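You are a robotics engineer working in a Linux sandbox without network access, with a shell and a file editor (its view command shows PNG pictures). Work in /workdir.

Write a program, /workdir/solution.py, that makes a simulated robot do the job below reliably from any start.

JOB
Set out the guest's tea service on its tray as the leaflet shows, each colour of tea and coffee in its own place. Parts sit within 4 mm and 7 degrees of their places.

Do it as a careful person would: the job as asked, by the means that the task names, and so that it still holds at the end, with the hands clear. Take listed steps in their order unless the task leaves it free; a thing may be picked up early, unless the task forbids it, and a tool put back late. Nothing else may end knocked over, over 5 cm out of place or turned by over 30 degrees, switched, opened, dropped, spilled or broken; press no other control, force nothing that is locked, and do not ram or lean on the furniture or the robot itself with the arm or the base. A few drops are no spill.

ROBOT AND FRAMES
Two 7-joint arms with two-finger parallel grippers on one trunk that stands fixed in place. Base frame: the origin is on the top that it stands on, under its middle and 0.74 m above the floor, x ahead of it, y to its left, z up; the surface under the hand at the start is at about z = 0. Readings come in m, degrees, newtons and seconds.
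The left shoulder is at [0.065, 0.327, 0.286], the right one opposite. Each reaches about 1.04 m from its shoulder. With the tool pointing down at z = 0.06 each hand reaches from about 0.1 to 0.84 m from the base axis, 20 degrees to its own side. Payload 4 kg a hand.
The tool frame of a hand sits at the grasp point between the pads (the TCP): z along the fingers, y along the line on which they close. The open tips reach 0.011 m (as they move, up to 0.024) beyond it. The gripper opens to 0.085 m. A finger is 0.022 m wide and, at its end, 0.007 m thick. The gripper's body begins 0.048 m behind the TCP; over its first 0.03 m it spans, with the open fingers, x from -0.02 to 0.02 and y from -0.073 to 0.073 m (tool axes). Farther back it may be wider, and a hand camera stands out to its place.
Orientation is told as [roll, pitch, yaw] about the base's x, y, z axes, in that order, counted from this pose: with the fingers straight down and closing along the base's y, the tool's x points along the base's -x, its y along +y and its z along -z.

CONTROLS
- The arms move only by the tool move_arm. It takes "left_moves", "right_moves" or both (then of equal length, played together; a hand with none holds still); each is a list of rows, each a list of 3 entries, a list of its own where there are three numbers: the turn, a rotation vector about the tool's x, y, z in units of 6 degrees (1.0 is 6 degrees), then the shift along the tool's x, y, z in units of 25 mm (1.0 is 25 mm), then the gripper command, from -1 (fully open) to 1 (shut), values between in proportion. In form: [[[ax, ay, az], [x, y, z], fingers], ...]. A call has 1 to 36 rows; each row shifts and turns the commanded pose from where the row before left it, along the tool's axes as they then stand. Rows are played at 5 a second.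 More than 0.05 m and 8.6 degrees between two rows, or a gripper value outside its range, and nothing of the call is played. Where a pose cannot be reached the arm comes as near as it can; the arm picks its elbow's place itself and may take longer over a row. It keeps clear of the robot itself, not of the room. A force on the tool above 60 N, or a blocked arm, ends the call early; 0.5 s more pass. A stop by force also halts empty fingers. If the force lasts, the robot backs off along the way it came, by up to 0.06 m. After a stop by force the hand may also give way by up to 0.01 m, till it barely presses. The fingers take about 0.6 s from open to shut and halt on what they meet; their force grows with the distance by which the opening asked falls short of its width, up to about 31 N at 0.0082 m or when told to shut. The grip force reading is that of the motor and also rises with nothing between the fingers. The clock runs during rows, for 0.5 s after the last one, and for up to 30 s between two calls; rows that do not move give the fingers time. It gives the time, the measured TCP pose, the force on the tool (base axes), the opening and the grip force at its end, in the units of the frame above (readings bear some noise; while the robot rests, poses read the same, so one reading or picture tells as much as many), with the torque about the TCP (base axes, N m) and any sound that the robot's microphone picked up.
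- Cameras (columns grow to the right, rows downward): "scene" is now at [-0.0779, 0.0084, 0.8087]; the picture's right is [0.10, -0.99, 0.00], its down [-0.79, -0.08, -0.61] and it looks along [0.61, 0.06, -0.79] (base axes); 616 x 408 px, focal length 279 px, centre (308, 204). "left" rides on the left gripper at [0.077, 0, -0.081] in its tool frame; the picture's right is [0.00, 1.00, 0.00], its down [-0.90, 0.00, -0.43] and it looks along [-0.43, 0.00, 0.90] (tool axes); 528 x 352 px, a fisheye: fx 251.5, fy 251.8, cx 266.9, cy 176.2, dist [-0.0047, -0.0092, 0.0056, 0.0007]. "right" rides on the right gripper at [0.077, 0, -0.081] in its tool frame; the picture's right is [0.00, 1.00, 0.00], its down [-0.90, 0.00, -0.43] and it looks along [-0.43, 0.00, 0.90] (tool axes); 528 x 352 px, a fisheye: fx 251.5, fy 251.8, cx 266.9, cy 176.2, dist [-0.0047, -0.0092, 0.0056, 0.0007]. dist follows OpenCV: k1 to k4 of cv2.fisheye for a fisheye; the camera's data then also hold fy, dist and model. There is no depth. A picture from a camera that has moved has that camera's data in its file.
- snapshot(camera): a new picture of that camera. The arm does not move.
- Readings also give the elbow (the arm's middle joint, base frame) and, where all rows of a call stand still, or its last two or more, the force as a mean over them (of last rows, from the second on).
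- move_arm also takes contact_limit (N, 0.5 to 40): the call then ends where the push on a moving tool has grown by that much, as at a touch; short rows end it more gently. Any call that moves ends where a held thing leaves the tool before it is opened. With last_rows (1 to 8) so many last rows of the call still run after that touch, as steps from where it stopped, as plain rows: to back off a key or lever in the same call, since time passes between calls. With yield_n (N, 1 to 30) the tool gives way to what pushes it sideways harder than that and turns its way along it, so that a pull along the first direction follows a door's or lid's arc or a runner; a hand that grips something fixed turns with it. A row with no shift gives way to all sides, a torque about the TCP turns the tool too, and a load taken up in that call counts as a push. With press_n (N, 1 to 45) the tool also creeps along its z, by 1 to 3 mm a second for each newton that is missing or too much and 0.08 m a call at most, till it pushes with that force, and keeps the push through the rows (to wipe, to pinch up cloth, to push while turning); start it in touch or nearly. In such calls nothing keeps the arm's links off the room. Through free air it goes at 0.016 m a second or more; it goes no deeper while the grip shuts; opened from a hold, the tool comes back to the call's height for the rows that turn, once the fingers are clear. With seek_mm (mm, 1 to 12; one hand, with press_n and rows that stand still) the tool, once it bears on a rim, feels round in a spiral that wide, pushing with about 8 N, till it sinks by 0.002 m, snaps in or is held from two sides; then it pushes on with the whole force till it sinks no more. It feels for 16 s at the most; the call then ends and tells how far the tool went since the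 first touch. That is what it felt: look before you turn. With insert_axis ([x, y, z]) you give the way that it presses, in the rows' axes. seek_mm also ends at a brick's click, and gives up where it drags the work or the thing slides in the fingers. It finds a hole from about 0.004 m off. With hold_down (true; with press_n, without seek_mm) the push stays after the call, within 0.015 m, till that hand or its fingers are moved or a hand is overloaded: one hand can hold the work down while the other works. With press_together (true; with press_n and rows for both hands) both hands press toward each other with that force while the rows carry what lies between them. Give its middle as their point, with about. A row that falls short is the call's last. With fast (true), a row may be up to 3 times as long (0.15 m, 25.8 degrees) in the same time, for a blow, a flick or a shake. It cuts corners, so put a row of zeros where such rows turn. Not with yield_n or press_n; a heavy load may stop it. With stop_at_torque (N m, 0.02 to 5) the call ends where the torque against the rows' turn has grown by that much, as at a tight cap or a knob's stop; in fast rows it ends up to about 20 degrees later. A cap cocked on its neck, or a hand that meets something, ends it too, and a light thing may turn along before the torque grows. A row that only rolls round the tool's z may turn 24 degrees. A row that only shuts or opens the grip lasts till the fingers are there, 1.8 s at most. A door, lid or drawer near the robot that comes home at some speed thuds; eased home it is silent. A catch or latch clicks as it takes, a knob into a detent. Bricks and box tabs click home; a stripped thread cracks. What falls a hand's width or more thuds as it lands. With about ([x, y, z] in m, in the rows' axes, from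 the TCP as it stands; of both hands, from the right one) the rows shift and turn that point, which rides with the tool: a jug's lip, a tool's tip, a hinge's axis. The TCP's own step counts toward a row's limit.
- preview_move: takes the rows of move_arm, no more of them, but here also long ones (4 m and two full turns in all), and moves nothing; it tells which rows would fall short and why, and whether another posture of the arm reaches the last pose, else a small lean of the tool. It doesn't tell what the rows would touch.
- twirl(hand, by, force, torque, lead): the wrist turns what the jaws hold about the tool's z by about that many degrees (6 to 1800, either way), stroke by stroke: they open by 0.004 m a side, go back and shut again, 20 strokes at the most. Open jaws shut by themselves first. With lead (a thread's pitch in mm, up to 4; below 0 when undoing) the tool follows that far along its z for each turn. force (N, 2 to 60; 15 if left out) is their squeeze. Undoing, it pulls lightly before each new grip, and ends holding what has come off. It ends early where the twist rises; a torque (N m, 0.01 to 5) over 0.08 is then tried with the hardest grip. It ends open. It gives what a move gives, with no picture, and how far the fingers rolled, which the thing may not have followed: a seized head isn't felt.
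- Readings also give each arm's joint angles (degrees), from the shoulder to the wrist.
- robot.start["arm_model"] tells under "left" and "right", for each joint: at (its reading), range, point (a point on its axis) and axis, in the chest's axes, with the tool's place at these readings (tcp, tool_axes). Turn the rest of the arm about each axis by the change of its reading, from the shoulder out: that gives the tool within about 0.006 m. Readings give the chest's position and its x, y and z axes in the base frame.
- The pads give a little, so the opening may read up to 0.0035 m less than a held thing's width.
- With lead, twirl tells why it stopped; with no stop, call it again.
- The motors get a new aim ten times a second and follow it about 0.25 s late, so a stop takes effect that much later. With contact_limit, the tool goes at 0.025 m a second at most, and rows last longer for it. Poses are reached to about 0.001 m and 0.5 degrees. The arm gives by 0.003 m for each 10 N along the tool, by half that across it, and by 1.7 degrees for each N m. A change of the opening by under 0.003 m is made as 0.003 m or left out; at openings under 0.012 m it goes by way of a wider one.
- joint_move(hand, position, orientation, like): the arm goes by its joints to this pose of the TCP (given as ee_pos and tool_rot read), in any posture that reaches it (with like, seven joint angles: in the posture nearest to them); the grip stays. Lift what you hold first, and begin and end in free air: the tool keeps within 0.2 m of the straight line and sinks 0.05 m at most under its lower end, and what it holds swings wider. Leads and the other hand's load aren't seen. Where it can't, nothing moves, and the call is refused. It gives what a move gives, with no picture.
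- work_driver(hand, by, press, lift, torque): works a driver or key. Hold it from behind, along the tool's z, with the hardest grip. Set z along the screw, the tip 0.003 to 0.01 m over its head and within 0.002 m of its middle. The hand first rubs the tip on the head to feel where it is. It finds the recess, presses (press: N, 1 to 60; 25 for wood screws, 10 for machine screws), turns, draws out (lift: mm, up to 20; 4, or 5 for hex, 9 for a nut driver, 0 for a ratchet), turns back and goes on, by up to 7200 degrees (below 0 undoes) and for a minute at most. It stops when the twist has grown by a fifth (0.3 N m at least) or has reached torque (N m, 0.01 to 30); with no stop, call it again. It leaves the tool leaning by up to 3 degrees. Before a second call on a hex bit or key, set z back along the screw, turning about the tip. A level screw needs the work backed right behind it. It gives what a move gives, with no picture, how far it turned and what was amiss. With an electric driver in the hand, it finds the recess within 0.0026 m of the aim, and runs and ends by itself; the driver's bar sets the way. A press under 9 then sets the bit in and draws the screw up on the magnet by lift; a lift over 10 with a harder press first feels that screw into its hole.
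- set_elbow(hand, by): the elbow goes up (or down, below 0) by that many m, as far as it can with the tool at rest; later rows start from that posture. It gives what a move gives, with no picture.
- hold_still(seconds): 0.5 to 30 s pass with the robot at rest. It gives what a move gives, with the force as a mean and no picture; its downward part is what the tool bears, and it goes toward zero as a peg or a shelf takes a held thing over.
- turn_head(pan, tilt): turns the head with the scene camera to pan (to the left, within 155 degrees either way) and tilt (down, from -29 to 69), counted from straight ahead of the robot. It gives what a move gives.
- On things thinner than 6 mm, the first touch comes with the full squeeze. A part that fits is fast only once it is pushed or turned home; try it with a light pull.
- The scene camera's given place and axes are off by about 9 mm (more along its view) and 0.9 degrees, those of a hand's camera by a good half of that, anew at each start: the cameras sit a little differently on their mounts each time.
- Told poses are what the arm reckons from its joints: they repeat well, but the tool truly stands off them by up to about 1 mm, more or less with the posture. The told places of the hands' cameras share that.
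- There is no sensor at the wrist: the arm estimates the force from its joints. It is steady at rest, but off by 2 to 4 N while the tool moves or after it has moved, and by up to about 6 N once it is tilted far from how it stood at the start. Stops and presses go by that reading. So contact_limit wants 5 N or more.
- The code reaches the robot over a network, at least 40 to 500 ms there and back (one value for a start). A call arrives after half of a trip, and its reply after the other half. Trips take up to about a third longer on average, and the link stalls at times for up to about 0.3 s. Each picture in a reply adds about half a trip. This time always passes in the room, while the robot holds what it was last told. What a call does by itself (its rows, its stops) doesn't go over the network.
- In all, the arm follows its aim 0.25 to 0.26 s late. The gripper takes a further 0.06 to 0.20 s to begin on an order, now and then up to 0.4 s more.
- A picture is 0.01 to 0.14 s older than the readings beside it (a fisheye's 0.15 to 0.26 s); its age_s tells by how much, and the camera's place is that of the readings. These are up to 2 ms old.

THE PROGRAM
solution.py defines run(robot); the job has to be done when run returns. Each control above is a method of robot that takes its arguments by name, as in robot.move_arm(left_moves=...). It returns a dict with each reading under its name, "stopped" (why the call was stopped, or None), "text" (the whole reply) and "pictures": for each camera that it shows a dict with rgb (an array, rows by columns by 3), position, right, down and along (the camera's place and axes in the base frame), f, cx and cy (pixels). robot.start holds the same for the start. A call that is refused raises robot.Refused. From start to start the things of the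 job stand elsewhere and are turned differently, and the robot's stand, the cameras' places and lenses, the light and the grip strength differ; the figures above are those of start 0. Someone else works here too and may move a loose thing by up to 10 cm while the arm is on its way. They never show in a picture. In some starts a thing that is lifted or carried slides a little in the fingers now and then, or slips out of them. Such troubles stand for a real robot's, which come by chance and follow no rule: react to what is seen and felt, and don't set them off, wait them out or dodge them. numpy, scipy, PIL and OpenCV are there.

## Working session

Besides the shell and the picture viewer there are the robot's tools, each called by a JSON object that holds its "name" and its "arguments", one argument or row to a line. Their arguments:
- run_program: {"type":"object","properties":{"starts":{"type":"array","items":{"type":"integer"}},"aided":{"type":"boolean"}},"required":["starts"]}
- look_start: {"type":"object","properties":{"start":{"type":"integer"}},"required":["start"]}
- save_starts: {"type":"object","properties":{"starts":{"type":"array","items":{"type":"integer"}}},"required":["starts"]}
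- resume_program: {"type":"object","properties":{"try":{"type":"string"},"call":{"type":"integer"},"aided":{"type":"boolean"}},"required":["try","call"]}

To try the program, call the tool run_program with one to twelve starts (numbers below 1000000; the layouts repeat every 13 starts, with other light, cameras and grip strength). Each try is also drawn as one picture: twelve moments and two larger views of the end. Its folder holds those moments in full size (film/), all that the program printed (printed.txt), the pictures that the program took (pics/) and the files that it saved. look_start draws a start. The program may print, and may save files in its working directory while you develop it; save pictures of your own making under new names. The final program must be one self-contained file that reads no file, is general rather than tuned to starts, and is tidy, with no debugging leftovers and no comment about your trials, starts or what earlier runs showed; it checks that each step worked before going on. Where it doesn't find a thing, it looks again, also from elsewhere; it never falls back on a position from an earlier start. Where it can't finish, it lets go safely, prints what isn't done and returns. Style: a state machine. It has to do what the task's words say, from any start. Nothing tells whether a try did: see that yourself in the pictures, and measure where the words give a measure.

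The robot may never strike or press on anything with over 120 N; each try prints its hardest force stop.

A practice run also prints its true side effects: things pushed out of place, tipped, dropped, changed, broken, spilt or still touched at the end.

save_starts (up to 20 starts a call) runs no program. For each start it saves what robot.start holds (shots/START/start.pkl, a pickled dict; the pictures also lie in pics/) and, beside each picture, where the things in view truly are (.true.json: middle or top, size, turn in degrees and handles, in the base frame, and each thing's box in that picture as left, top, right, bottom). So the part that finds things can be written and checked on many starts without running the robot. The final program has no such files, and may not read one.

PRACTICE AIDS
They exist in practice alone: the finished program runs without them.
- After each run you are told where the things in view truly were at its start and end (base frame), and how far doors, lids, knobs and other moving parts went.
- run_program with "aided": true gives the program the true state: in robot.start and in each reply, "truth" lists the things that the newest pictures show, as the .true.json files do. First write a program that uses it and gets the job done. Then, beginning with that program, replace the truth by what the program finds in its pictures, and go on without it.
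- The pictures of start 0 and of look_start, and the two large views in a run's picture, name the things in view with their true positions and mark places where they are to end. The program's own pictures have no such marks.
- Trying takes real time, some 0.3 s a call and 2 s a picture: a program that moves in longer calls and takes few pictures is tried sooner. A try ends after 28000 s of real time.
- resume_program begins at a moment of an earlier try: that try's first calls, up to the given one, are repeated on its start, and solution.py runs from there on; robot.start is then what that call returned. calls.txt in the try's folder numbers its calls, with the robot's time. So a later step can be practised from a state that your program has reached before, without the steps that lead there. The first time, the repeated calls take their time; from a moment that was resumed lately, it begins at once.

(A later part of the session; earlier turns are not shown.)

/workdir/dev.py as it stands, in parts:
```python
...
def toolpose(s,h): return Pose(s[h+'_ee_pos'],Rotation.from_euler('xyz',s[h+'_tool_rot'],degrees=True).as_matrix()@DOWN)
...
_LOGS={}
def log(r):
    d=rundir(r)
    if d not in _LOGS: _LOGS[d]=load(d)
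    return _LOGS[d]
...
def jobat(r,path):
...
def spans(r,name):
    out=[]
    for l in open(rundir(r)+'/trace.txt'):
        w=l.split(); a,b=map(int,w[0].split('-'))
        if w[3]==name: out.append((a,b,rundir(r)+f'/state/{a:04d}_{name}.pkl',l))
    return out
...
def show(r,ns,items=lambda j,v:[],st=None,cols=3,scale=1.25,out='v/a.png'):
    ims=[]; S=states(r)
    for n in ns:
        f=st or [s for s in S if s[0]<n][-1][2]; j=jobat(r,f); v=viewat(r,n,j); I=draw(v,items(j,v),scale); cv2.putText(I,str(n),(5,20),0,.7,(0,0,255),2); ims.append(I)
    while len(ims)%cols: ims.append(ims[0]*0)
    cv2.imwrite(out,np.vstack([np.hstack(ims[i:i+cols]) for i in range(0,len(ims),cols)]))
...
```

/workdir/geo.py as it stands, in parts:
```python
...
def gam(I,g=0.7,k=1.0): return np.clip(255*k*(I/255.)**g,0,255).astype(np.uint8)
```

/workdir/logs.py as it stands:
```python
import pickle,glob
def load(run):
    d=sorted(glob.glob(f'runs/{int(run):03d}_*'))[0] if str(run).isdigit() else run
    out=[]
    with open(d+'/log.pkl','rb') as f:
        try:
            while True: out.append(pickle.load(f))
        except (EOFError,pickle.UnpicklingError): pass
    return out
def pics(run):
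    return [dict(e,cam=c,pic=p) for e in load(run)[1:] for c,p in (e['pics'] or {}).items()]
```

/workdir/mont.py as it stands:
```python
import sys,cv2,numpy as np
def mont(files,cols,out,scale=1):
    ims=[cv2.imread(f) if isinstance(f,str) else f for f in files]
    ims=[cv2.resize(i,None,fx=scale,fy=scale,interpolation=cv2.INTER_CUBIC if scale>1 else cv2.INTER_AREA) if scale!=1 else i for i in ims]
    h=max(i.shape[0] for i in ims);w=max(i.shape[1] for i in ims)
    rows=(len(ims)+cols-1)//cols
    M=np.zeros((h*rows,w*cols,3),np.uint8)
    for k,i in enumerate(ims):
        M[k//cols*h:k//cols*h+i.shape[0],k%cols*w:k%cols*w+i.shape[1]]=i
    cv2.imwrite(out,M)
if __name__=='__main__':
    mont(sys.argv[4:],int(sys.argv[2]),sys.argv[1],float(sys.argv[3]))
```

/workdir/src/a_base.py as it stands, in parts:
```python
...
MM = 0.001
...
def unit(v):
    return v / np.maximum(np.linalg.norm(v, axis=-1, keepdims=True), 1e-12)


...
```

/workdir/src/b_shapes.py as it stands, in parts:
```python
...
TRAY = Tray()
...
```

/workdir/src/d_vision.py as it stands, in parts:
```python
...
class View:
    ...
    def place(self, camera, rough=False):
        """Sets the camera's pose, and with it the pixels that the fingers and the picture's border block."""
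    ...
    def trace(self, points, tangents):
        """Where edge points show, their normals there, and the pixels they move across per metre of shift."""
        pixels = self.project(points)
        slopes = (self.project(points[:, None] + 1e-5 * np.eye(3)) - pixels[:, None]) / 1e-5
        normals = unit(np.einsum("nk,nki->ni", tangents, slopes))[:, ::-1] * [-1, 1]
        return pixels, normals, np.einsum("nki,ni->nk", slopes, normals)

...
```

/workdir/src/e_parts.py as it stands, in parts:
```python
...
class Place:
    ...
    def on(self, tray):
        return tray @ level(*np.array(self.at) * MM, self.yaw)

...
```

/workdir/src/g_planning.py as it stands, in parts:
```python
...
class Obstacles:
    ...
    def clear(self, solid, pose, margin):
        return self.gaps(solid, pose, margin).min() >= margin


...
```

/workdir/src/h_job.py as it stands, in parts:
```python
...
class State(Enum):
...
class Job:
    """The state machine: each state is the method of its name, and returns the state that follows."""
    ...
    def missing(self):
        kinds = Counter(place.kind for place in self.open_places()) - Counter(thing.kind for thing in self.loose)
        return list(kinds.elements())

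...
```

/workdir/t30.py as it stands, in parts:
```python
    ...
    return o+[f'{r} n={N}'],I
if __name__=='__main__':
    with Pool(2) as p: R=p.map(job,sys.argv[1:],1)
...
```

View /workdir/runs/024_start56/film.png

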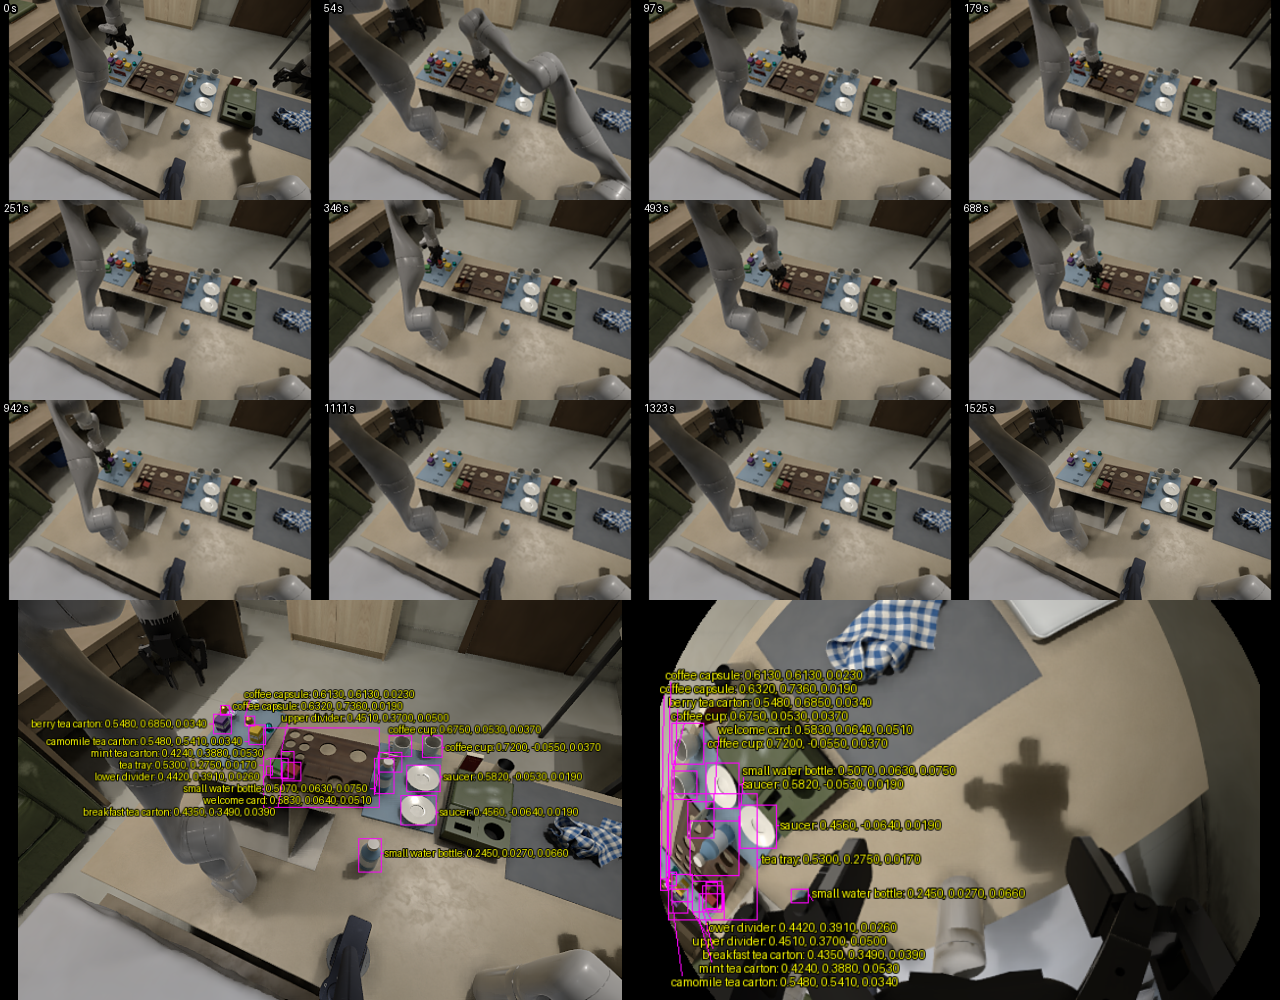

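```bash
cd /workdir && cat dev.py devwrap.py devser.py calls.py; free -m; ls -la runs/024_start53/state runs/024_start53/log.pkl
```

```text
import pickle,sys,glob,os,json,time
exec(''.join(open(f).read() for f in sorted(glob.glob('src/*.py'))))
from logs import pics,load
from mont import mont
from geo import gam,hit
np.set_printoptions(precision=4,suppress=True,linewidth=200)
def toolpose(s,h): return Pose(s[h+'_ee_pos'],Rotation.from_euler('xyz',s[h+'_tool_rot'],degrees=True).as_matrix()@DOWN)
exec(open('devser.py').read())
from types import SimpleNamespace as NS
def mkview(pic,st,h,mount=None,cast=np.zeros(2)):
    v=View(pic,NS(pose=toolpose(st,h),opening=st[h+'_opening'],cast=cast,mount=mount or _NOM,calibrated=mount is not None)); v.picture=pic; v.hand=h; return v
def mk(e,M=None):
    v=mkview(e['pic'],e['st'],e['cam'],M and Pose(*M[e['cam']])); v.tag=e['tag']; v.n=e['n']; return v
SURV=['runs/013_start1']+sorted(glob.glob('runs/014_*'))
def survey(d):
    "views, tray, truth of a survey run"
    P=[p for p in pics(d) if p['call']=='snapshot']
    T={}
    for e in load(d)[1:]:
        for t in e['st'].get('truth') or []: T[(t['name'],tuple(t['centre']))]=t
    c=d+'/cal2.pkl'
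    if not os.path.exists(c):
        t=[t for t in T.values() if t['name']=='tea tray'][0]; M={}; TR={}
        for h in('right','left'):
            V=[mk(p) for p in P if p['cam']==h]; m,f=calibrate(V,_NOM,level(*t["centre"][:2],0,t["yaw"]-90),False); M[h]=(m.p,m.R); TR[h]=(f.pose.p,f.pose.R)
            print(d,h,round(f.support,2),((f.pose.p[:2]-t['centre'][:2])/MM).round(1),round(f.pose.yaw,2),m.p/MM)
        pickle.dump((M,TR),open(c,'wb'))
    M,TR=pickle.load(open(c,'rb'))
    V=[mk(p,M) for p in P]; tray=Pose(*TR['left'])
    for h in M:
        c=colour_cast([v for v in V if v.hand==h and v.tag=='cal'],tray)
        for v in V:
            if v.hand==h: v.cast=c
    return V,tray,list(T.values())
def draw(v,items,scale=2,g=.7):
    I=cv2.resize(gam(v.picture['rgb'][:,:,::-1],g),None,fx=scale,fy=scale,interpolation=cv2.INTER_CUBIC)
    for S,P,*name in items:
        p,_=visible_outline(S,P,v)
        for q in (v.project(P(S.middle))[None] if 0 else v.project(p)): cv2.circle(I,tuple(((q+.5)*scale-.5).round().astype(int).tolist()),1,(0,0,255),-1)
        if name and len(p): cv2.putText(I,name[0],tuple((v.project(p).max(0)*scale).astype(int).tolist()),0,.4,(0,0,0))
    return I
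def crop(v,S,P,size=200,dots=True):
    p,t=S.outline(P.inverse(v.eye)); px=v.project(P(p)); c=(px.min(0)+px.max(0))/2; h=(px.max(0)-px.min(0)).max()*.75; s=size/2/h
    im=cv2.warpAffine(gam(v.picture['rgb'][:,:,::-1]),np.array([[s,0,size/2-c[0]*s],[0,s,size/2-c[1]*s]]),(size,size),flags=cv2.INTER_CUBIC)
    if dots:
        for q in (px-c)*s+size/2: cv2.circle(im,tuple(int(round(a)) for a in q),1,(0,0,255),-1)
    return im
def rundir(r): return sorted(glob.glob(f'runs/{int(r):03d}_*'))[0] if str(r).isdigit() else ('runs/'+r if not r.startswith('runs/') else r)
_LOGS={}
def log(r):
    d=rundir(r)
    if d not in _LOGS: _LOGS[d]=load(d)
    return _LOGS[d]
def states(r,name=''): return [(int(os.path.basename(f)[:4]),os.path.basename(f)[5:-4],f) for f in sorted(glob.glob(rundir(r)+f'/state/*{name}.pkl'))]
def jobat(r,path):
    L=log(r); n=int(os.path.basename(path)[:4])
    class Rb: start=dict(L[0]['start'])
    if 'arm_model' not in Rb.start: Rb.start['arm_model']=load(16)[0]['start']['arm_model']
    j=_restore(Job(Rb),path)
    if j.table and not j.bystanders and int(rundir(r)[5:8])<20: j.bystanders=[Thing(k,j.tray@P) for k,P in zip(BYSTANDERS,(level(-.016,-.547,0),level(.162,-.501,0,95),level(.162,-.595,0)))]
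    if n: j.rig.readings.update(L[n]['st'])
    if int(rundir(r)[5:8])<18 and j.table:
        for a in j.arms: a.mount=Pose(*recal(r,j.tray)[a.side])
    return j
def viewat(r,n,j):
    e=log(r)[n]; h=e['kw']['camera']; a=[a for a in j.arms if a.side==h][0]
    return mkview(e['pics'][h],e['st'],h,a.mount,a.cast)
def snaps(r,a,b): return [e['n'] for e in log(r)[a+1:b+1] if e['call']=='snapshot']
def spans(r,name):
    out=[]
    for l in open(rundir(r)+'/trace.txt'):
        w=l.split(); a,b=map(int,w[0].split('-'))
        if w[3]==name: out.append((a,b,rundir(r)+f'/state/{a:04d}_{name}.pkl',l))
    return out
def recal(r,tray):
    c=rundir(r)+'/cal2.pkl'
    if not os.path.exists(c):
        a,b,_,_=spans(r,'survey')[0]; M={}
        for h in('left','right'):
            V=[mkview(log(r)[n]['pics'][h],log(r)[n]['st'],h) for n in snaps(r,a,b) if log(r)[n]['kw']['camera']==h]
            m,f=calibrate(V,_NOM,tray,False); M[h]=(m.p,m.R); print('recal',r,h,f.support,f.pose.p-tray.p)
        pickle.dump(M,open(c,'wb'))
    return pickle.load(open(c,'rb'))
def show(r,ns,items=lambda j,v:[],st=None,cols=3,scale=1.25,out='v/a.png'):
    ims=[]; S=states(r)
    for n in ns:
        f=st or [s for s in S if s[0]<n][-1][2]; j=jobat(r,f); v=viewat(r,n,j); I=draw(v,items(j,v),scale); cv2.putText(I,str(n),(5,20),0,.7,(0,0,255),2); ims.append(I)
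    while len(ims)%cols: ims.append(ims[0]*0)
    cv2.imwrite(out,np.vstack([np.hstack(ims[i:i+cols]) for i in range(0,len(ims),cols)]))
def planinfo(r,f):
    j=jobat(r,f); p=j.plan; th=p.thing; T=th.pose@p.grip; G=p.goal@p.grip
    d=lambda P:f'{P.p.round(3)} z{P.R[:,2].round(2)} x{P.R[:,0].round(2)}'
    print(os.path.basename(f),p.arm.side,'cost',round(p.cost,1),'open',p.taking,p.leaving,'place',bool(p.place),'\n  part',d(th.pose),'\n  goal',d(p.goal),'\n  tool',d(T),'\n  toolgoal',d(G),'\n  grip',(p.grip.p/MM).round(),p.grip.R[:,2].round(2),p.grip.R[:,1].round(2))

# ---- dev wrapper
import pickle as _pk, time as _tm, traceback as _tb
class _Rec:
    def __init__(s,r):
        s.r=r; s.start=r.start; s.Refused=r.Refused; s.log=[]; s.st=dict(r.start); s.tag=''; s.n=0; s.f=open('log.pkl','wb')
        _pk.dump(dict(start=r.start),s.f)
    def __getattr__(s,name):
        def f(**kw):
            rep=getattr(s.r,name)(**kw); s.n+=1; s.st.update(rep)
            pics=rep.get('pictures') if name=='snapshot' else None
            _pk.dump(dict(n=s.n,call=name,kw=kw,tag=s.tag,pics=pics,stopped=rep.get('stopped'),text=rep.get('text'),st={k:v for k,v in s.st.items() if k not in('pictures','arm_model','text')}),s.f); s.f.flush()
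            return rep
        return f
def _wrap(name):
    f=getattr(Job,name)
    def g(self,*a,**k):
        pl=self.plan; REC.tag=name+(':'+pl.thing.kind.name if pl else ''); n0=REC.n; t0=_tm.process_time()
        _save(self,name); out='!'
        try:
            r=f(self,*a,**k); out=r.name; return r
        except Trouble as t: out='TROUBLE '+str(t); raise
        except Exception as t: out='CRASH '+repr(t); _tb.print_exc(); raise
        finally:
            pl=self.plan; x=''
            if name=='choose' and pl and out=='APPROACH': x=f'{pl.thing.kind.name} {pl.arm.side} cost {pl.cost:.1f} at {pl.thing.middle.round(3)} tilt {pl.thing.pose.tilt:.0f} lean {angle_between((pl.thing.pose@pl.grip).R[:,2],-EZ):.0f},{angle_between((pl.goal@pl.grip).R[:,2],-EZ):.0f} {"" if pl.place else "STAGE"}'
            if name in('survey','search'): x=str([k.name for k in self.missing()])
            with open('trace.txt','a') as o: o.write(f'{n0}-{REC.n} t{REC.st["clock"]:.0f} cpu{_tm.process_time()-t0:.0f} {name} -> {out} {x}\n')
    setattr(Job,name,g)
for _s in State:
    if _s is not State.DONE: _wrap(_s.name.lower())
_run=run
def run(robot):
    global REC
    np.set_printoptions(precision=4,suppress=True,linewidth=200)
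    REC=_Rec(robot); t=_tm.time()
    try: _run(REC)
    finally: print('real s',round(_tm.time()-t),'cpu',round(_tm.process_time()),'calls',REC.n,'clock',REC.st['clock'])

# ---- dev state (de)serialisation
import pickle as _pk, os as _os
_NAMED={id(v):k for k,v in list(globals().items()) if isinstance(v,(Kind,Solid,Hold))}
_g=unit(np.array([-0.4305,0,0.9026])); _NOM=Pose([.077,0,-.0815],np.array([[0,1,0],np.cross(_g,[0,1,0]),_g]).T)
def _flat(o,memo):
    if id(o) in _NAMED: return ('@name',_NAMED[id(o)])
    if isinstance(o,Place): return ('@place',LEAFLET_STEPS.index(o))
    if isinstance(o,Arm): return ('@arm',o.side)
    if isinstance(o,State): return ('@state',o.name)
    if isinstance(o,(Rig,View,Table)): return None
    if isinstance(o,Counter): return ('@counter',[(_flat(k,memo),v) for k,v in o.items()])
    if isinstance(o,dict): return ('@dict',[(_flat(k,memo),_flat(v,memo)) for k,v in o.items()])
    if isinstance(o,(list,tuple,set)): return ('@'+type(o).__name__,[_flat(x,memo) for x in o])
    if type(o).__name__ in globals() and hasattr(o,'__dict__'):
        if id(o) in memo: return ('@ref',id(o))
        memo[id(o)]=o; return ('@obj',type(o).__name__,id(o),{k:_flat(v,memo) for k,v in o.__dict__.items()})
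    return o
def _un(o,memo,arms):
    if not isinstance(o,tuple): return o
    u=lambda x:_un(x,memo,arms); t=o[0]
    if t=='@name': return globals()[o[1]]
    if t=='@place': return LEAFLET_STEPS[o[1]]
    if t=='@arm': return arms[o[1]]
    if t=='@state': return State[o[1]]
    if t=='@counter': return Counter({u(k):v for k,v in o[1]})
    if t=='@dict': return {u(k):u(v) for k,v in o[1]}
    if t in('@list','@tuple','@set'): return {'@list':list,'@tuple':tuple,'@set':set}[t](u(x) for x in o[1])
    if t=='@ref': return memo[o[1]]
    c=globals()[o[1]]; x=memo[o[2]]=c.__new__(c); x.__dict__.update({k:u(v) for k,v in o[3].items()}); return x
def _save(job,name):
    _os.makedirs('state',exist_ok=True); memo={}
    d=dict(job={k:_flat(v,memo) for k,v in job.__dict__.items()},arms={a.side:(a.mount and (a.mount.p,a.mount.R,a.calibrated),a.cast,a.asked,a.aimed.p,a.aimed.R) for a in job.arms},
           table=job.table and {k:_flat(v,memo) for k,v in job.table.__dict__.items() if k!='cells'})
    import gzip
    with gzip.open(f'state/{REC.n:04d}_{name}.pkl','wb',1) as f: _pk.dump(d,f)
def _restore(job,path):
    import gzip
    d=_pk.load(gzip.open(path,'rb')); arms={a.side:a for a in job.arms}; memo={}; rig=job.rig
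    for k,v in d['job'].items(): setattr(job,k,_un(v,memo,arms))
    job.rig=rig
    if job.plan and not hasattr(job.plan,'hold'): job.plan.hold=job.plan.thing.kind.holds[0]
    for s,v in d["arms"].items():
        arms[s].mount,arms[s].cast,arms[s].asked=v[:3]
        if len(v)>3: arms[s].aimed=Pose(*v[3:])
        m=v[0]
        if isinstance(m,tuple): arms[s].mount,arms[s].calibrated=Pose(*m[:2]),m[2]
        elif m is not None: arms[s].mount,arms[s].calibrated=_NOM@Pose(m[:3]+[0,0,0],turn(m[3:])),bool(np.any(m))
    if d['table']:
        t=job.table=Table.__new__(Table); t.__dict__.update({k:_un(v,memo,arms) for k,v in d['table'].items()})
        t.cells=t.frame(np.array(list(np.ndindex(*t.size,1)))*CELL)
    return job
import sys,re
from logs import *
L=load(sys.argv[1]); a=int(sys.argv[2]); b=int(sys.argv[3]) if len(sys.argv)>3 else 10**6
for e in L[1:]:
    if a<=e['n']<=b:
        kw=e['kw']; h=kw.get('hand') or kw.get('camera') or('left' if 'left_moves' in kw else 'right'); s=e['st']
        if e['call']=='snapshot': print(e['n'],'snap',h,e['tag']); continue
        if h=='scene': continue
        extra=[l for l in e['text'].split('\n') if not re.match(r'(clock|left_|right_|chest|head pan|.*joints allow)',l)]
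        print(e['n'],e['call'][:5],h[0],len(kw.get(h+'_moves',[])),{k:v for k,v in kw.items() if k not in(h+'_moves','hand','position','orientation','like')} or '',s['clock'],s[h+'_ee_pos'],s[h+'_tool_rot'],'o',s[h+'_opening'],s[h+'_gripper_force'],'F',s[h+'_contact_force'],[round(q) for q in s[h+'_joint angles']] if len(sys.argv)>4 else '',e['stopped'] or '',' '.join(extra)[:300])
               total        used        free      shared  buff/cache   available
Mem:            3984         374        3363          13         479        3610
Swap:              0           0           0
-rw-r--r-- 1 agent agent 10308584 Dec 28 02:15 runs/024_start53/log.pkl

runs/024_start53/state:
total 16
drwxr-xr-x 2 agent agent 4096 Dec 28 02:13 .
drwxr-xr-x 5 agent agent 4096 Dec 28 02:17 ..
-rw-r--r-- 1 agent agent  514 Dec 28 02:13 0000_find_tray.pkl
-rw-r--r-- 1 agent agent  822 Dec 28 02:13 0006_survey.pkl
```

```bash
cd /workdir && sed -n 1,24p runs/024_start56/trace.txt | cut -c1-120; python3 calls.py runs/024_start56 0 9 | cut -c1-260;  python3 calls.py runs/024_start56 44 96 | cut -c1-260
```

```text
0-6 t23 cpu5 find_tray -> SURVEY 
6-7 t32 cpu0 survey -> TROUBLE joint_move was refused: it found no way there; nothing moved ['lower divider', 'upper div
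7-7 t32 cpu0 recover -> FIND_TRAY 
7-14 t40 cpu5 find_tray -> SURVEY 
14-44 t125 cpu60 survey -> CHOOSE []
44-44 t125 cpu0 choose -> APPROACH lower divider left cost 0.1 at [0.419 0.573 0.025] tilt 0 lean 0,0 
44-51 t166 cpu1 approach -> GRASP 
51-54 t171 cpu0 grasp -> CARRY 
54-56 t177 cpu0 carry -> AIM 
56-57 t177 cpu0 aim -> SEAT 
57-61 t186 cpu0 seat -> AIM 
61-62 t186 cpu0 aim -> SEAT 
62-66 t196 cpu0 seat -> RELEASE 
66-70 t202 cpu0 release -> VERIFY 
70-71 t202 cpu0 verify -> CHOOSE 
71-71 t202 cpu0 choose -> CHOOSE 
71-71 t202 cpu0 choose -> APPROACH upper divider left cost 0.2 at [0.48  0.572 0.029] tilt 0 lean 0,0 
71-79 t213 cpu1 approach -> GRASP 
79-82 t219 cpu0 grasp -> CARRY 
82-85 t226 cpu0 carry -> AIM 
85-86 t226 cpu0 aim -> FOLLOW_TRAY 
86-89 t230 cpu2 follow_tray -> CARRY 
89-91 t238 cpu0 carry -> AIM 
91-92 t238 cpu0 aim -> SEAT 
1 move_ r 5  1.6 [0.4986, -0.3351, 0.3604] [0.0, 0.0, 0.0] o 0.0852 0.0 F [0.6, -1.6, -0.5]   
2 joint r 0  10.3 [0.3605, -0.5501, 0.3799] [-0.1, 0.0, 144.8] o 0.0852 0.0 F [2.7, -0.8, 0.3]   
3 move_ l 5  12.0 [0.4572, 0.4774, 0.3604] [0.0, 0.0, 0.0] o 0.0852 0.0 F [-0.7, -1.8, -2.5]   
4 joint l 0  20.5 [0.3597, 0.5498, 0.3805] [-0.1, -0.1, -144.8] o 0.0852 0.0 F [-0.6, -1.7, 0.3]   
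5 joint l 0  23.4 [0.5646, 0.2437, 0.3339] [0.0, 13.6, 170.2] o 0.0852 0.0 F [0.3, -1.7, 0.5]   
6 snap left find_tray
7 joint l 0  31.9 [0.36, 0.5497, 0.3803] [0.0, 0.0, -145.0] o 0.0852 0.0 F [0.4, -1.1, -1.0]   
8 move_ r 2  33.2 [0.3606, -0.5501, 0.3798] [-0.1, 0.0, 144.9] o 0.0852 0.1 F [2.8, -0.8, 0.2]   
9 joint r 0  34.1 [0.3605, -0.5501, 0.3798] [-0.1, 0.0, 144.9] o 0.0852 0.0 F [2.7, -0.8, 0.2]   
44 snap left survey
45 joint l 0  158.4 [0.3796, 0.5726, 0.1996] [-0.1, 0.0, -89.9] o 0.0852 0.1 F [1.2, -2.5, -0.1]   
46 move_ l 6  160.3 [0.3795, 0.5723, 0.0945] [-0.1, 0.1, -90.0] o 0.0852 0.1 F [0.0, -2.8, -0.4]   
47 snap left approach:lower divider
48 move_ l 6  162.6 [0.4597, 0.5728, 0.0947] [-0.1, 0.1, -90.0] o 0.0852 0.1 F [-0.1, -0.8, -0.8]   
49 snap left approach:lower divider
50 move_ l 3  164.6 [0.4198, 0.5726, 0.0947] [-0.1, 0.1, -89.9] o 0.0168 0.1 F [0.9, -2.2, 0.4]   
51 move_ l 2  165.7 [0.4204, 0.5726, 0.0891] [-0.2, 0.1, -90.0] o 0.0168 0.0 F [1.1, -0.7, 0.8]   
52 move_ l 12 {'contact_limit': 6.0} 168.8 [0.4203, 0.5726, 0.05] [-0.2, 0.1, -90.0] o 0.0168 0.1 F [0.5, -0.2, 1.4]   
53 snap left grasp:lower divider
54 move_ l 3  170.8 [0.4204, 0.5727, 0.0502] [-0.2, 0.1, -90.0] o 0.0028 17.1 F [0.3, -0.4, 1.5]   
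55 move_ l 3  172.2 [0.4204, 0.5725, 0.0621] [-0.2, 0.1, -90.0] o 0.0028 17.8 F [0.8, 0.1, -1.9]   
56 move_ l 21  177.2 [0.4591, 0.4227, 0.0852] [-0.2, 0.1, -90.0] o 0.0028 17.4 F [-1.1, -0.5, 2.8]   
57 snap left aim:lower divider
58 move_ l 2  178.6 [0.4592, 0.4227, 0.0853] [-0.2, 0.1, -90.0] o 0.0028 17.4 F [-1.1, -0.5, 2.7]   
59 move_ l 7 {'contact_limit': 6.0} 180.7 [0.4592, 0.4226, 0.0782] [-0.2, 0.1, -90.0] o 0.0028 17.3 F [0.1, -1.9, 0.7]   
60 move_ l 29 {'contact_limit': 6.0} 183.9 [0.4591, 0.4225, 0.0673] [-0.2, 0.1, -90.0] o 0.0028 17.5 F [-1.3, -1.0, 0.9]  stopped in row 12 (left hand): the force on the tool changed by as much as was asked; the commanded pose now lies on the row's line, as fa
61 move_ l 6  185.8 [0.4594, 0.4231, 0.0853] [-0.2, 0.1, -90.0] o 0.0028 17.2 F [0.4, -0.4, 0.8]   
62 snap left aim:lower divider
63 move_ l 2  187.2 [0.4594, 0.422, 0.0848] [-0.2, 0.1, -90.0] o 0.0028 17.4 F [-0.4, 0.2, 1.0]   
64 move_ l 7 {'contact_limit': 6.0} 189.3 [0.4595, 0.4218, 0.0779] [-0.2, 0.1, -90.0] o 0.0028 17.3 F [0.6, 0.8, 0.4]   
65 move_ l 29 {'contact_limit': 6.0} 193.6 [0.4591, 0.4225, 0.0606] [-0.3, 0.1, -90.0] o 0.0028 17.1 F [0.1, -0.9, 1.1]  stopped in row 18 (left hand): the force on the tool changed by as much as was asked; the commanded pose now lies on the row's line, as far
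66 move_ l 14 {'contact_limit': 12.0} 195.5 [0.4595, 0.4225, 0.0606] [-0.2, 0.1, -90.0] o 0.0028 17.4 F [0.1, 0.0, 0.6]  stopped in row 6 (left hand): the force on the tool changed by as much as was asked; the commanded pose now lies on the row's line, as far 
67 move_ l 3  197.2 [0.4594, 0.4225, 0.0606] [-0.2, 0.1, -90.0] o 0.0128 0.1 F [-0.1, -0.2, 0.0]   
68 move_ l 4  198.7 [0.4595, 0.4225, 0.0807] [-0.2, 0.1, -90.0] o 0.0128 0.0 F [0.6, -1.8, -1.0]   
69 move_ l 3  200.0 [0.4589, 0.4222, 0.1162] [-0.1, 0.1, -90.0] o 0.0128 0.0 F [0.1, -1.6, -1.6]   
70 move_ l 3  201.9 [0.459, 0.4223, 0.1158] [-0.2, 0.1, -90.0] o 0.0852 0.0 F [0.4, -1.6, -1.4]   
71 snap left verify:lower divider
72 move_ l 4  204.0 [0.4593, 0.4223, 0.2001] [-0.1, 0.1, -90.0] o 0.0852 0.1 F [0.0, -0.3, -1.0]   
73 joint l 0  205.9 [0.4394, 0.593, 0.1996] [-0.2, 0.0, -90.0] o 0.0852 0.1 F [0.8, -2.1, 0.5]   
74 move_ l 6  207.9 [0.4393, 0.5928, 0.0986] [-0.2, 0.1, -90.0] o 0.0852 0.1 F [0.2, -0.8, 0.1]   
75 snap left approach:upper divider
76 move_ l 6  210.2 [0.5194, 0.5923, 0.0984] [-0.2, 0.1, -90.0] o 0.0852 0.0 F [-2.3, -0.3, 2.0]   
77 snap left approach:upper divider
78 move_ l 3  212.3 [0.4803, 0.5923, 0.099] [-0.1, 0.1, -90.0] o 0.0172 0.0 F [0.8, -1.3, -1.8]   
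79 move_ l 2  213.4 [0.4804, 0.5926, 0.0937] [-0.2, 0.1, -90.0] o 0.0172 0.1 F [-0.3, -0.1, 0.1]   
80 move_ l 12 {'contact_limit': 6.0} 216.5 [0.48, 0.5924, 0.0536] [-0.2, 0.1, -90.0] o 0.0172 0.0 F [0.2, -1.1, -0.8]   
81 snap left grasp:upper divider
82 move_ l 3  218.6 [0.4801, 0.5925, 0.0539] [-0.2, 0.1, -90.0] o 0.0028 17.1 F [0.1, -1.1, -0.5]   
83 move_ l 3  219.8 [0.4801, 0.592, 0.0664] [-0.2, 0.1, -90.0] o 0.0028 17.4 F [-0.3, -1.4, -1.3]   
84 move_ l 22  225.1 [0.48, 0.4266, 0.0991] [-0.8, 0.1, 179.6] o 0.0036 17.5 F [0.3, 5.1, 6.6]   
85 move_ l 3  226.3 [0.4806, 0.4258, 0.0961] [-0.3, -0.1, -179.8] o 0.0044 18.3 F [1.3, 9.5, 9.4]   
86 snap left aim:upper divider
87 move_ l 8  229.0 [0.4786, 0.4206, 0.2126] [0.9, -0.2, -179.4] o 0.0028 17.3 F [-1.0, -3.2, -1.0]   
88 move_ l 3  230.3 [0.4799, 0.4226, 0.2157] [-0.1, 0.3, 179.8] o 0.0028 17.1 F [-1.3, -2.4, -1.9]   
89 snap left follow_tray:upper divider
90 move_ l 4  233.7 [0.48, 0.4224, 0.2279] [-0.1, 0.3, 179.8] o 0.0028 17.1 F [-1.5, -1.7, -1.8]   
91 move_ l 16  237.7 [0.4711, 0.3772, 0.0967] [-0.3, 0.2, -175.0] o 0.0028 17.0 F [0.4, 0.4, 5.7]   
92 snap left aim:upper divider
93 move_ l 2  239.2 [0.4706, 0.3773, 0.0967] [-0.2, 0.2, -175.0] o 0.0028 17.5 F [0.3, -0.5, 6.4]   
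94 move_ l 7 {'contact_limit': 6.0} 241.3 [0.4724, 0.3774, 0.0909] [-0.2, 0.5, -175.0] o 0.0028 16.5 F [1.1, -2.2, 8.2]   
95 move_ l 3  242.6 [0.4695, 0.3776, 0.0942] [-0.2, 0.2, -175.0] o 0.0028 17.1 F [-0.5, -2.4, 0.0]   
96 snap left aim:upper divider
```

```bash
cd /workdir && cat > t43.py <<'E'
from dev import *
r=sys.argv[1]
def items(j,v):
    out=[(TRAY,j.tray)]
    if j.held is not None: out.append((j.plan.thing.kind.solid,v.tool@j.held))
    elif j.plan: out.append((j.plan.thing.kind.solid,j.plan.thing.pose))
    return out
show(r,[int(a) for a in sys.argv[2:]],items,cols=2,scale=1.5)
E
python3 t43.py 024_start56 57 62 71 86
```

```text
(no output)
```

View /workdir/v/a.png

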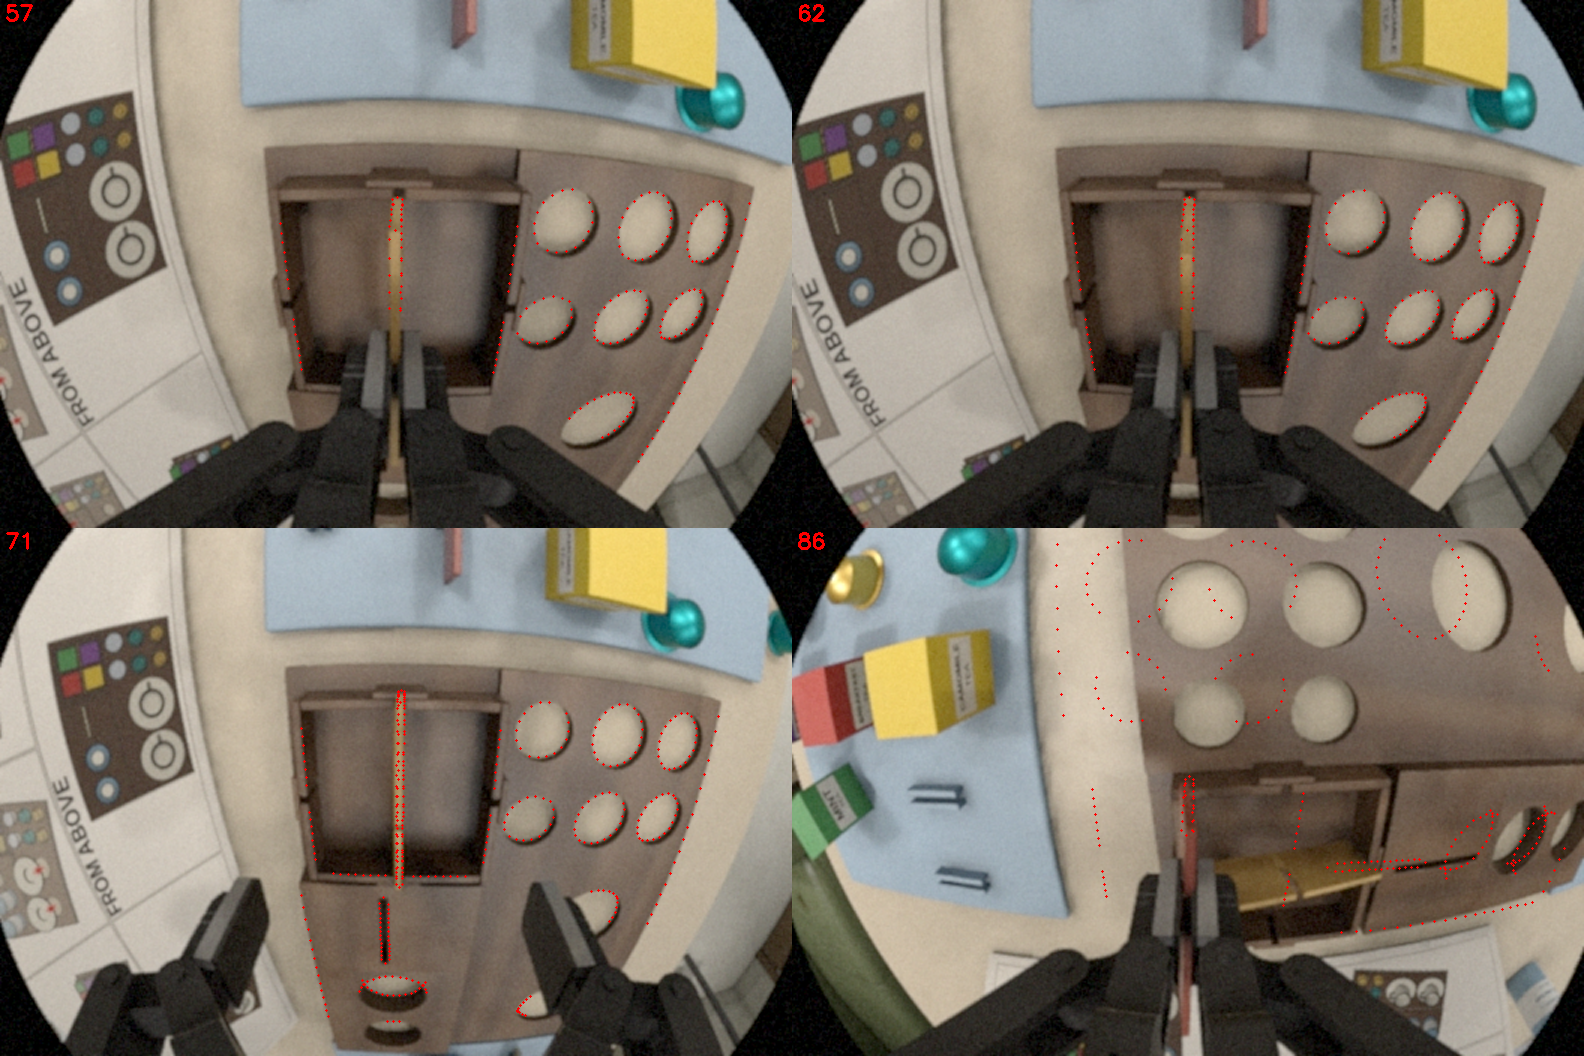

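```bash
cd /workdir && cat > t44.py <<'E'
from dev import *
r=sys.argv[1]; ims=[]
for n in map(int,sys.argv[2:]):
    e=log(r)[n]; I=gam(e['pics'][e['kw']['camera']]['rgb'][:,:,::-1],.6)
    I=cv2.resize(I[105:345,235:300],None,fx=4,fy=4,interpolation=cv2.INTER_CUBIC); cv2.putText(I,str(n),(5,20),0,.7,(0,0,255),2); ims.append(I)
cv2.imwrite('v/a.png',np.hstack(ims))
E
python3 t44.py 024_start56 53 57 62 71
cat > t45.py <<'E'
# thin-part seat attempts: height of the part's bottom (as believed) at each attempt's end
from dev import *
for d in sorted(glob.glob('runs/'+sys.argv[1])):
    r=d[5:]; L=log(r); o={}
    if not os.path.exists(d+'/trace.txt'): continue
    for (a,b,f,l) in spans(r,'seat'):
        tag=L[a+1]['tag'].split(':')[1]
        if tag not in sys.argv[2:]: continue
        j=jobat(r,f); h=j.arm.side; pl=j.plan
        if not pl.place: continue
        e=min([e for e in L[a+1:b+1] if 'contact_limit' in e['kw']],key=lambda e:e['st'][h+'_ee_pos'][2]); P=toolpose(e['st'],h)@j.held
        off=(P.p-pl.place.on(j.tray).p)/MM; T=toolpose(e['st'],h); al=unit(T.R[:,0]*[1,1,0]); ac=unit(T.R[:,1]*[1,1,0])
        o.setdefault(tag,[]).append(f"{a}:({off@al:.1f},{off@ac:.1f},z{off[2]:.0f})")
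    print(r[1:3]+r[9:],' | '.join(k[:3]+' '+' '.join(o[k][:5]) for k in o))
    import dev; dev._LOGS.clear()
E
python3 t45.py '02[234]_*' 'lower divider' 'upper divider' 'welcome card'
```

```text
2228 low 47:(0.5,-0.7,z0) | upp 68:(-0.1,-0.3,z2) | wel 348:(-0.0,0.4,z-0)
2230 low 47:(0.3,0.7,z26) 51:(0.2,-0.1,z2) | upp 72:(0.1,0.0,z18) 76:(0.1,-0.4,z0) | wel 368:(-0.8,0.5,z-1)
2232 low 43:(0.3,0.5,z-0) | upp 64:(0.1,0.3,z18) 68:(-0.0,0.5,z18) 72:(-1.1,-0.0,z-0) | wel 422:(0.5,0.3,z-4)
2233 low 43:(-0.3,0.6,z-0) | upp 64:(0.5,-0.2,z19) 68:(-0.1,0.2,z0) | wel 347:(-0.9,-0.3,z-0)
2339 low 47:(0.1,-0.1,z2) | upp 68:(-0.0,0.1,z-0) | wel 341:(0.8,0.0,z-0)
2340 low 47:(0.1,0.1,z-0) | upp 68:(0.5,-0.0,z26) 72:(0.2,-0.1,z26) 76:(-0.8,0.2,z17) 80:(1.7,-0.5,z26) 84:(0.5,0.2,z25) | wel 441:(-0.3,-0.0,z-1)
2341 low 47:(0.5,0.8,z26) 51:(0.4,0.4,z26) 55:(-0.9,0.6,z25) 59:(1.3,1.0,z26) 63:(0.6,1.5,z26) | upp 88:(0.1,0.3,z0) | wel 370:(1.2,0.3,z-0)
2344 low 47:(-0.5,-0.2,z0) | upp 68:(-0.3,0.3,z19) 72:(-0.1,0.1,z0) | wel 345:(-0.3,0.4,z-0)
2345 
2347 low 48:(0.2,0.1,z-0) | upp 69:(-0.1,0.1,z25) 73:(-0.1,-0.0,z25) 77:(-1.3,-0.1,z-0) | wel 353:(0.5,0.5,z-1)
2348 low 43:(0.0,0.6,z0) | upp 64:(-0.3,-0.2,z0) | wel 383:(-0.2,-1.2,z18) 387:(-0.2,-1.4,z18) 391:(-0.9,-0.6,z-1)
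2349 low 43:(-0.3,0.1,z27) 47:(0.2,0.4,z2) | upp 68:(-0.2,-0.4,z-0) | wel 341:(-0.0,-0.6,z-0)
2350 low 47:(0.2,-0.5,z0) | upp 68:(-0.3,0.3,z8) | wel 359:(-0.5,0.3,z-0)
2351 low 47:(0.1,-0.1,z2) | upp 68:(0.6,0.2,z0)
2452 low 49:(0.3,0.3,z0) | upp 71:(0.0,-0.3,z-0) | wel 395:(0.0,0.1,z-0)
2453 
2454 low 49:(-0.5,-0.1,z26) 54:(-1.4,0.5,z26) 59:(0.4,-0.2,z0) | upp 81:(0.5,0.1,z29) 86:(-0.6,-0.2,z10) | wel 412:(-0.0,0.3,z2)
2456 low 57:(-0.7,-0.5,z18) 62:(-0.7,-0.6,z11) | upp 92:(3.5,0.1,z38) 96:(0.7,-0.3,z38) 100:(2.8,-0.8,z37) 104:(1.7,0.6,z37) 108:(2.4,-0.5,z37)
2457 low 49:(0.1,0.5,z-0) | upp 71:(-0.3,-0.2,z19) 76:(-1.5,-0.3,z-0) | wel 367:(-0.1,-0.0,z-0)
2458 low 46:(0.4,0.3,z2) | upp 68:(-0.2,-0.4,z25) 73:(-1.2,-0.4,z0) | wel 410:(-0.1,0.4,z-0)
2459 low 45:(0.6,0.3,z0) | upp 67:(-0.1,0.3,z26) 72:(-0.9,-0.1,z0) | wel 368:(0.2,0.1,z-0)
2460 low 45:(-0.4,0.3,z25) 50:(-0.7,0.4,z0) | upp 72:(-0.1,-0.1,z0) | wel 414:(0.2,0.2,z-0)
2461 low 45:(0.3,0.3,z-0) | upp 67:(0.1,0.3,z-0) | wel 407:(0.4,0.1,z-1)
2462 low 45:(0.3,0.4,z26) 50:(-1.4,0.1,z0) | upp 72:(0.3,-0.2,z18) 77:(-1.2,0.1,z0) | wel 363:(-0.2,0.2,z-0)
2463 low 49:(0.0,-0.6,z25) 54:(-0.6,0.5,z-0) | upp 76:(-0.7,0.9,z18) 81:(-0.5,-0.1,z18) 86:(0.2,-0.3,z26) 91:(-0.3,0.5,z-0) | wel 390:(-0.3,0.2,z2)
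```

View /workdir/v/a.png

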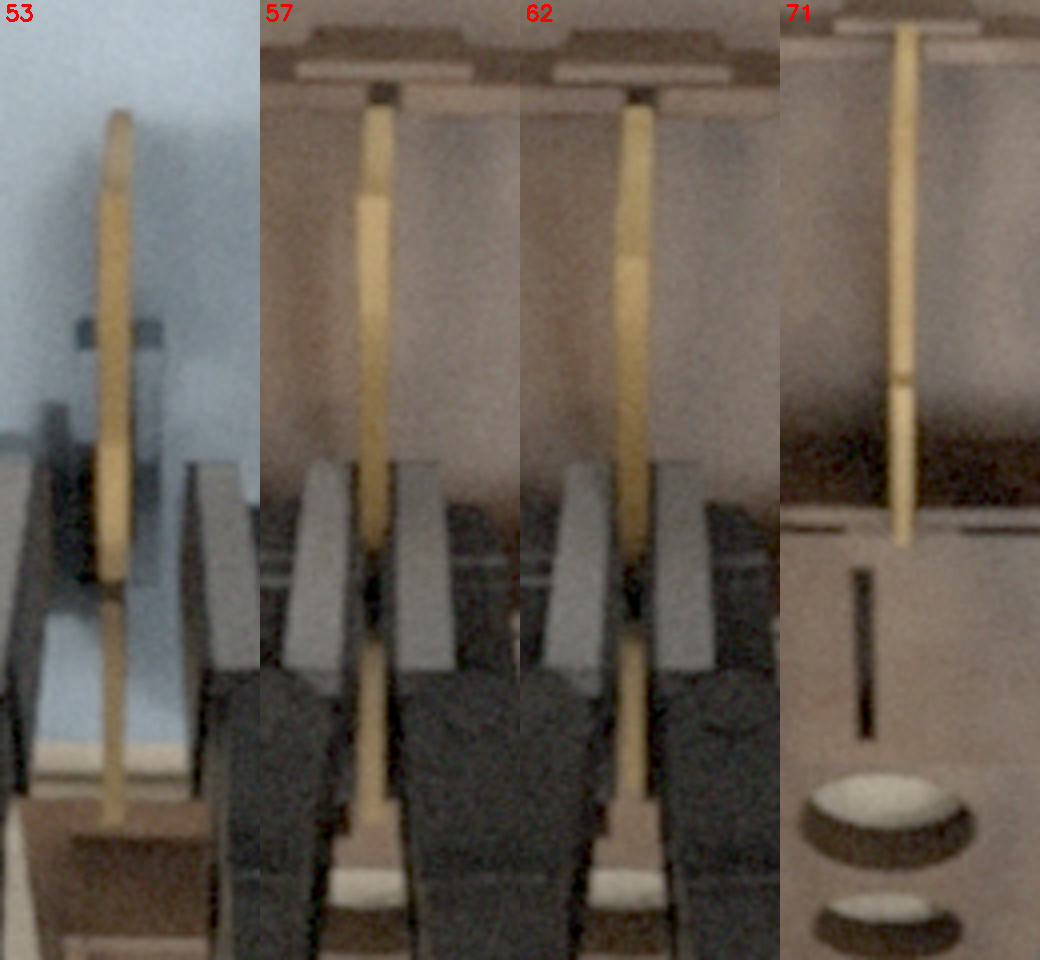

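```bash
cd /workdir && cat > t44.py <<'E'
from dev import *
ims=[]
for spec in sys.argv[1:]:
    r,ns=spec.split(':'); r=glob.glob(f'runs/0{r[:2]}_start{r[2:]}')[0]
    for n in map(int,ns.split(',')):
        e=log(r)[n]; I=gam(e['pics'][e['kw']['camera']]['rgb'][:,:,::-1],.6)
        I=cv2.resize(I[105:352,247:287],None,fx=3.5,fy=3.5,interpolation=cv2.INTER_CUBIC); cv2.putText(I,r[-2:]+':'+str(n),(5,20),0,.7,(0,0,255),2); ims.append(I)
cv2.imwrite('v/a.png',np.hstack(ims))
E
python3 t44.py 2457:71,76 2462:72,77 2463:76,81,86,91 2454:81,86 2458:68,73
```

```text
(no output)
```

View /workdir/v/a.png

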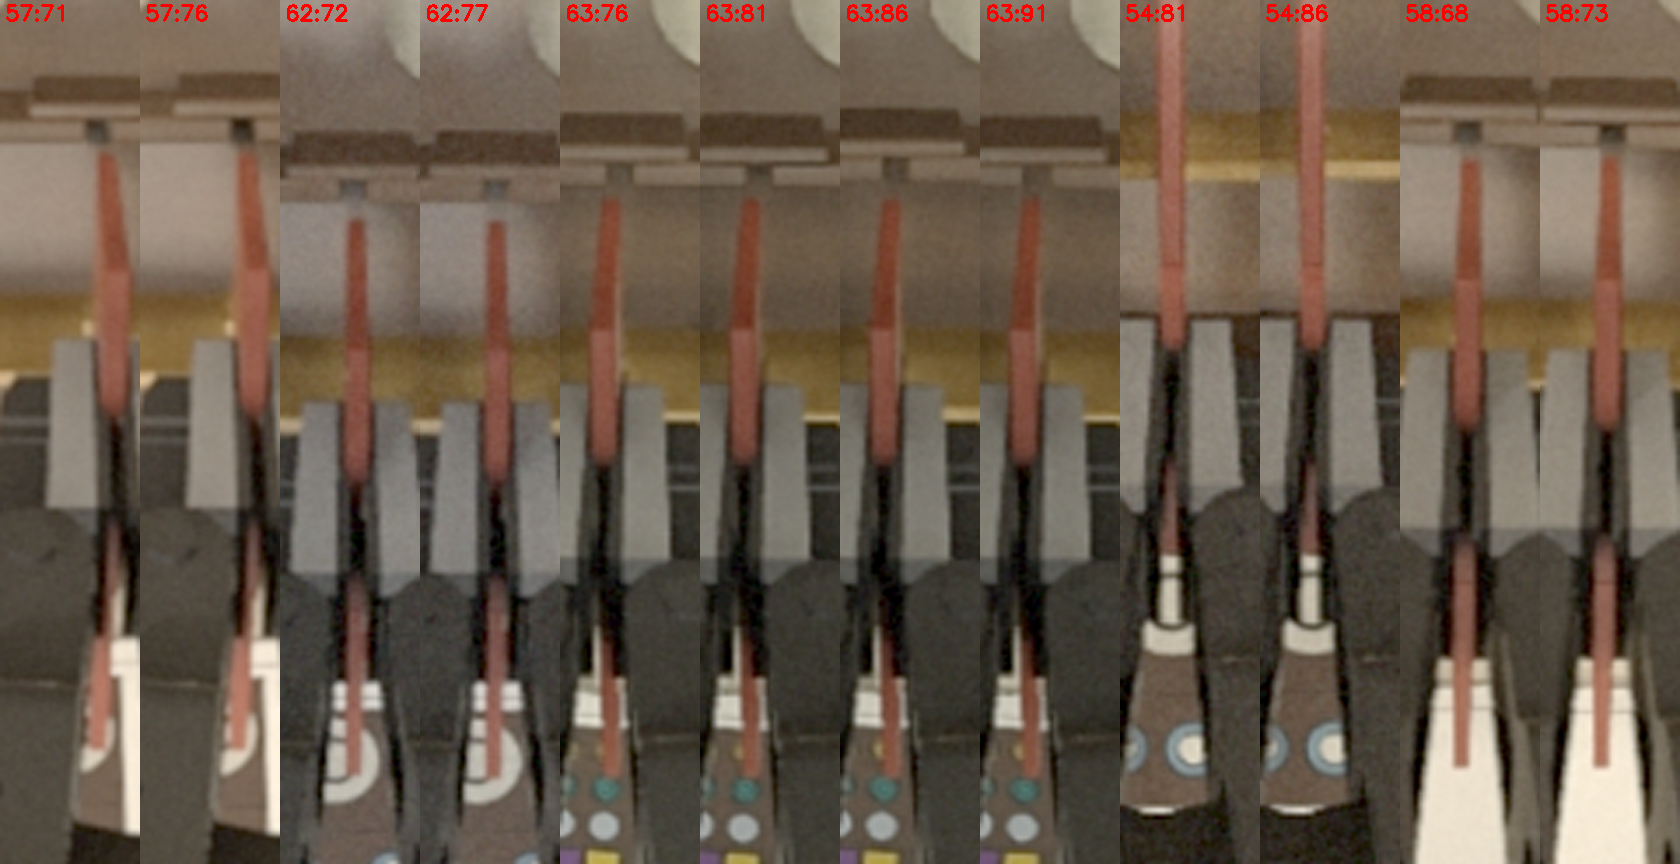

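```bash
cd /workdir && cat > replay.py <<'E'
# replay.py RUN [nstates] : runs the current source on a run's logged replies (as long as the calls match)
from dev import *
import faulthandler,resource
class End(BaseException): pass
class Rb:
    class Refused(Exception): pass
    def __init__(s,r,n=0): s.L=log(r); s.start=s.L[0]['start']; s.n=n
    def __getattr__(s,name):
        def f(**kw):
            s.n+=1
            if s.n>=len(s.L) or s.L[s.n]['call']!=name: print('diverged at',s.n,name); raise End
            e=s.L[s.n]; return dict(e['st'],pictures=e['pics'],text=e['text'],stopped=e['stopped'])
        return f
def replay(r,k=2):
    rb=Rb(r); j=Job(rb); st=State.FIND_TRAY
    try:
        for _ in range(k):
            t=time.process_time(); nx=getattr(j,st.name.lower())(); print(st.name,'->',nx.name,'cpu',round(time.process_time()-t,1),'MB',resource.getrusage(0).ru_maxrss//1024,flush=True); st=nx
    except End: pass
    return j
if __name__=='__main__':
    faulthandler.dump_traceback_later(100,repeat=True)
    j=replay(sys.argv[1],int(sys.argv[2]) if len(sys.argv)>2 else 2); print([k.name for k in j.missing()])
E
timeout 330 python3 replay.py 024_start53 2>&1 | tail -40
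```

```text
FIND_TRAY -> SURVEY cpu 6.1 MB 281
SURVEY -> CHOOSE cpu 70.5 MB 513
[]
```

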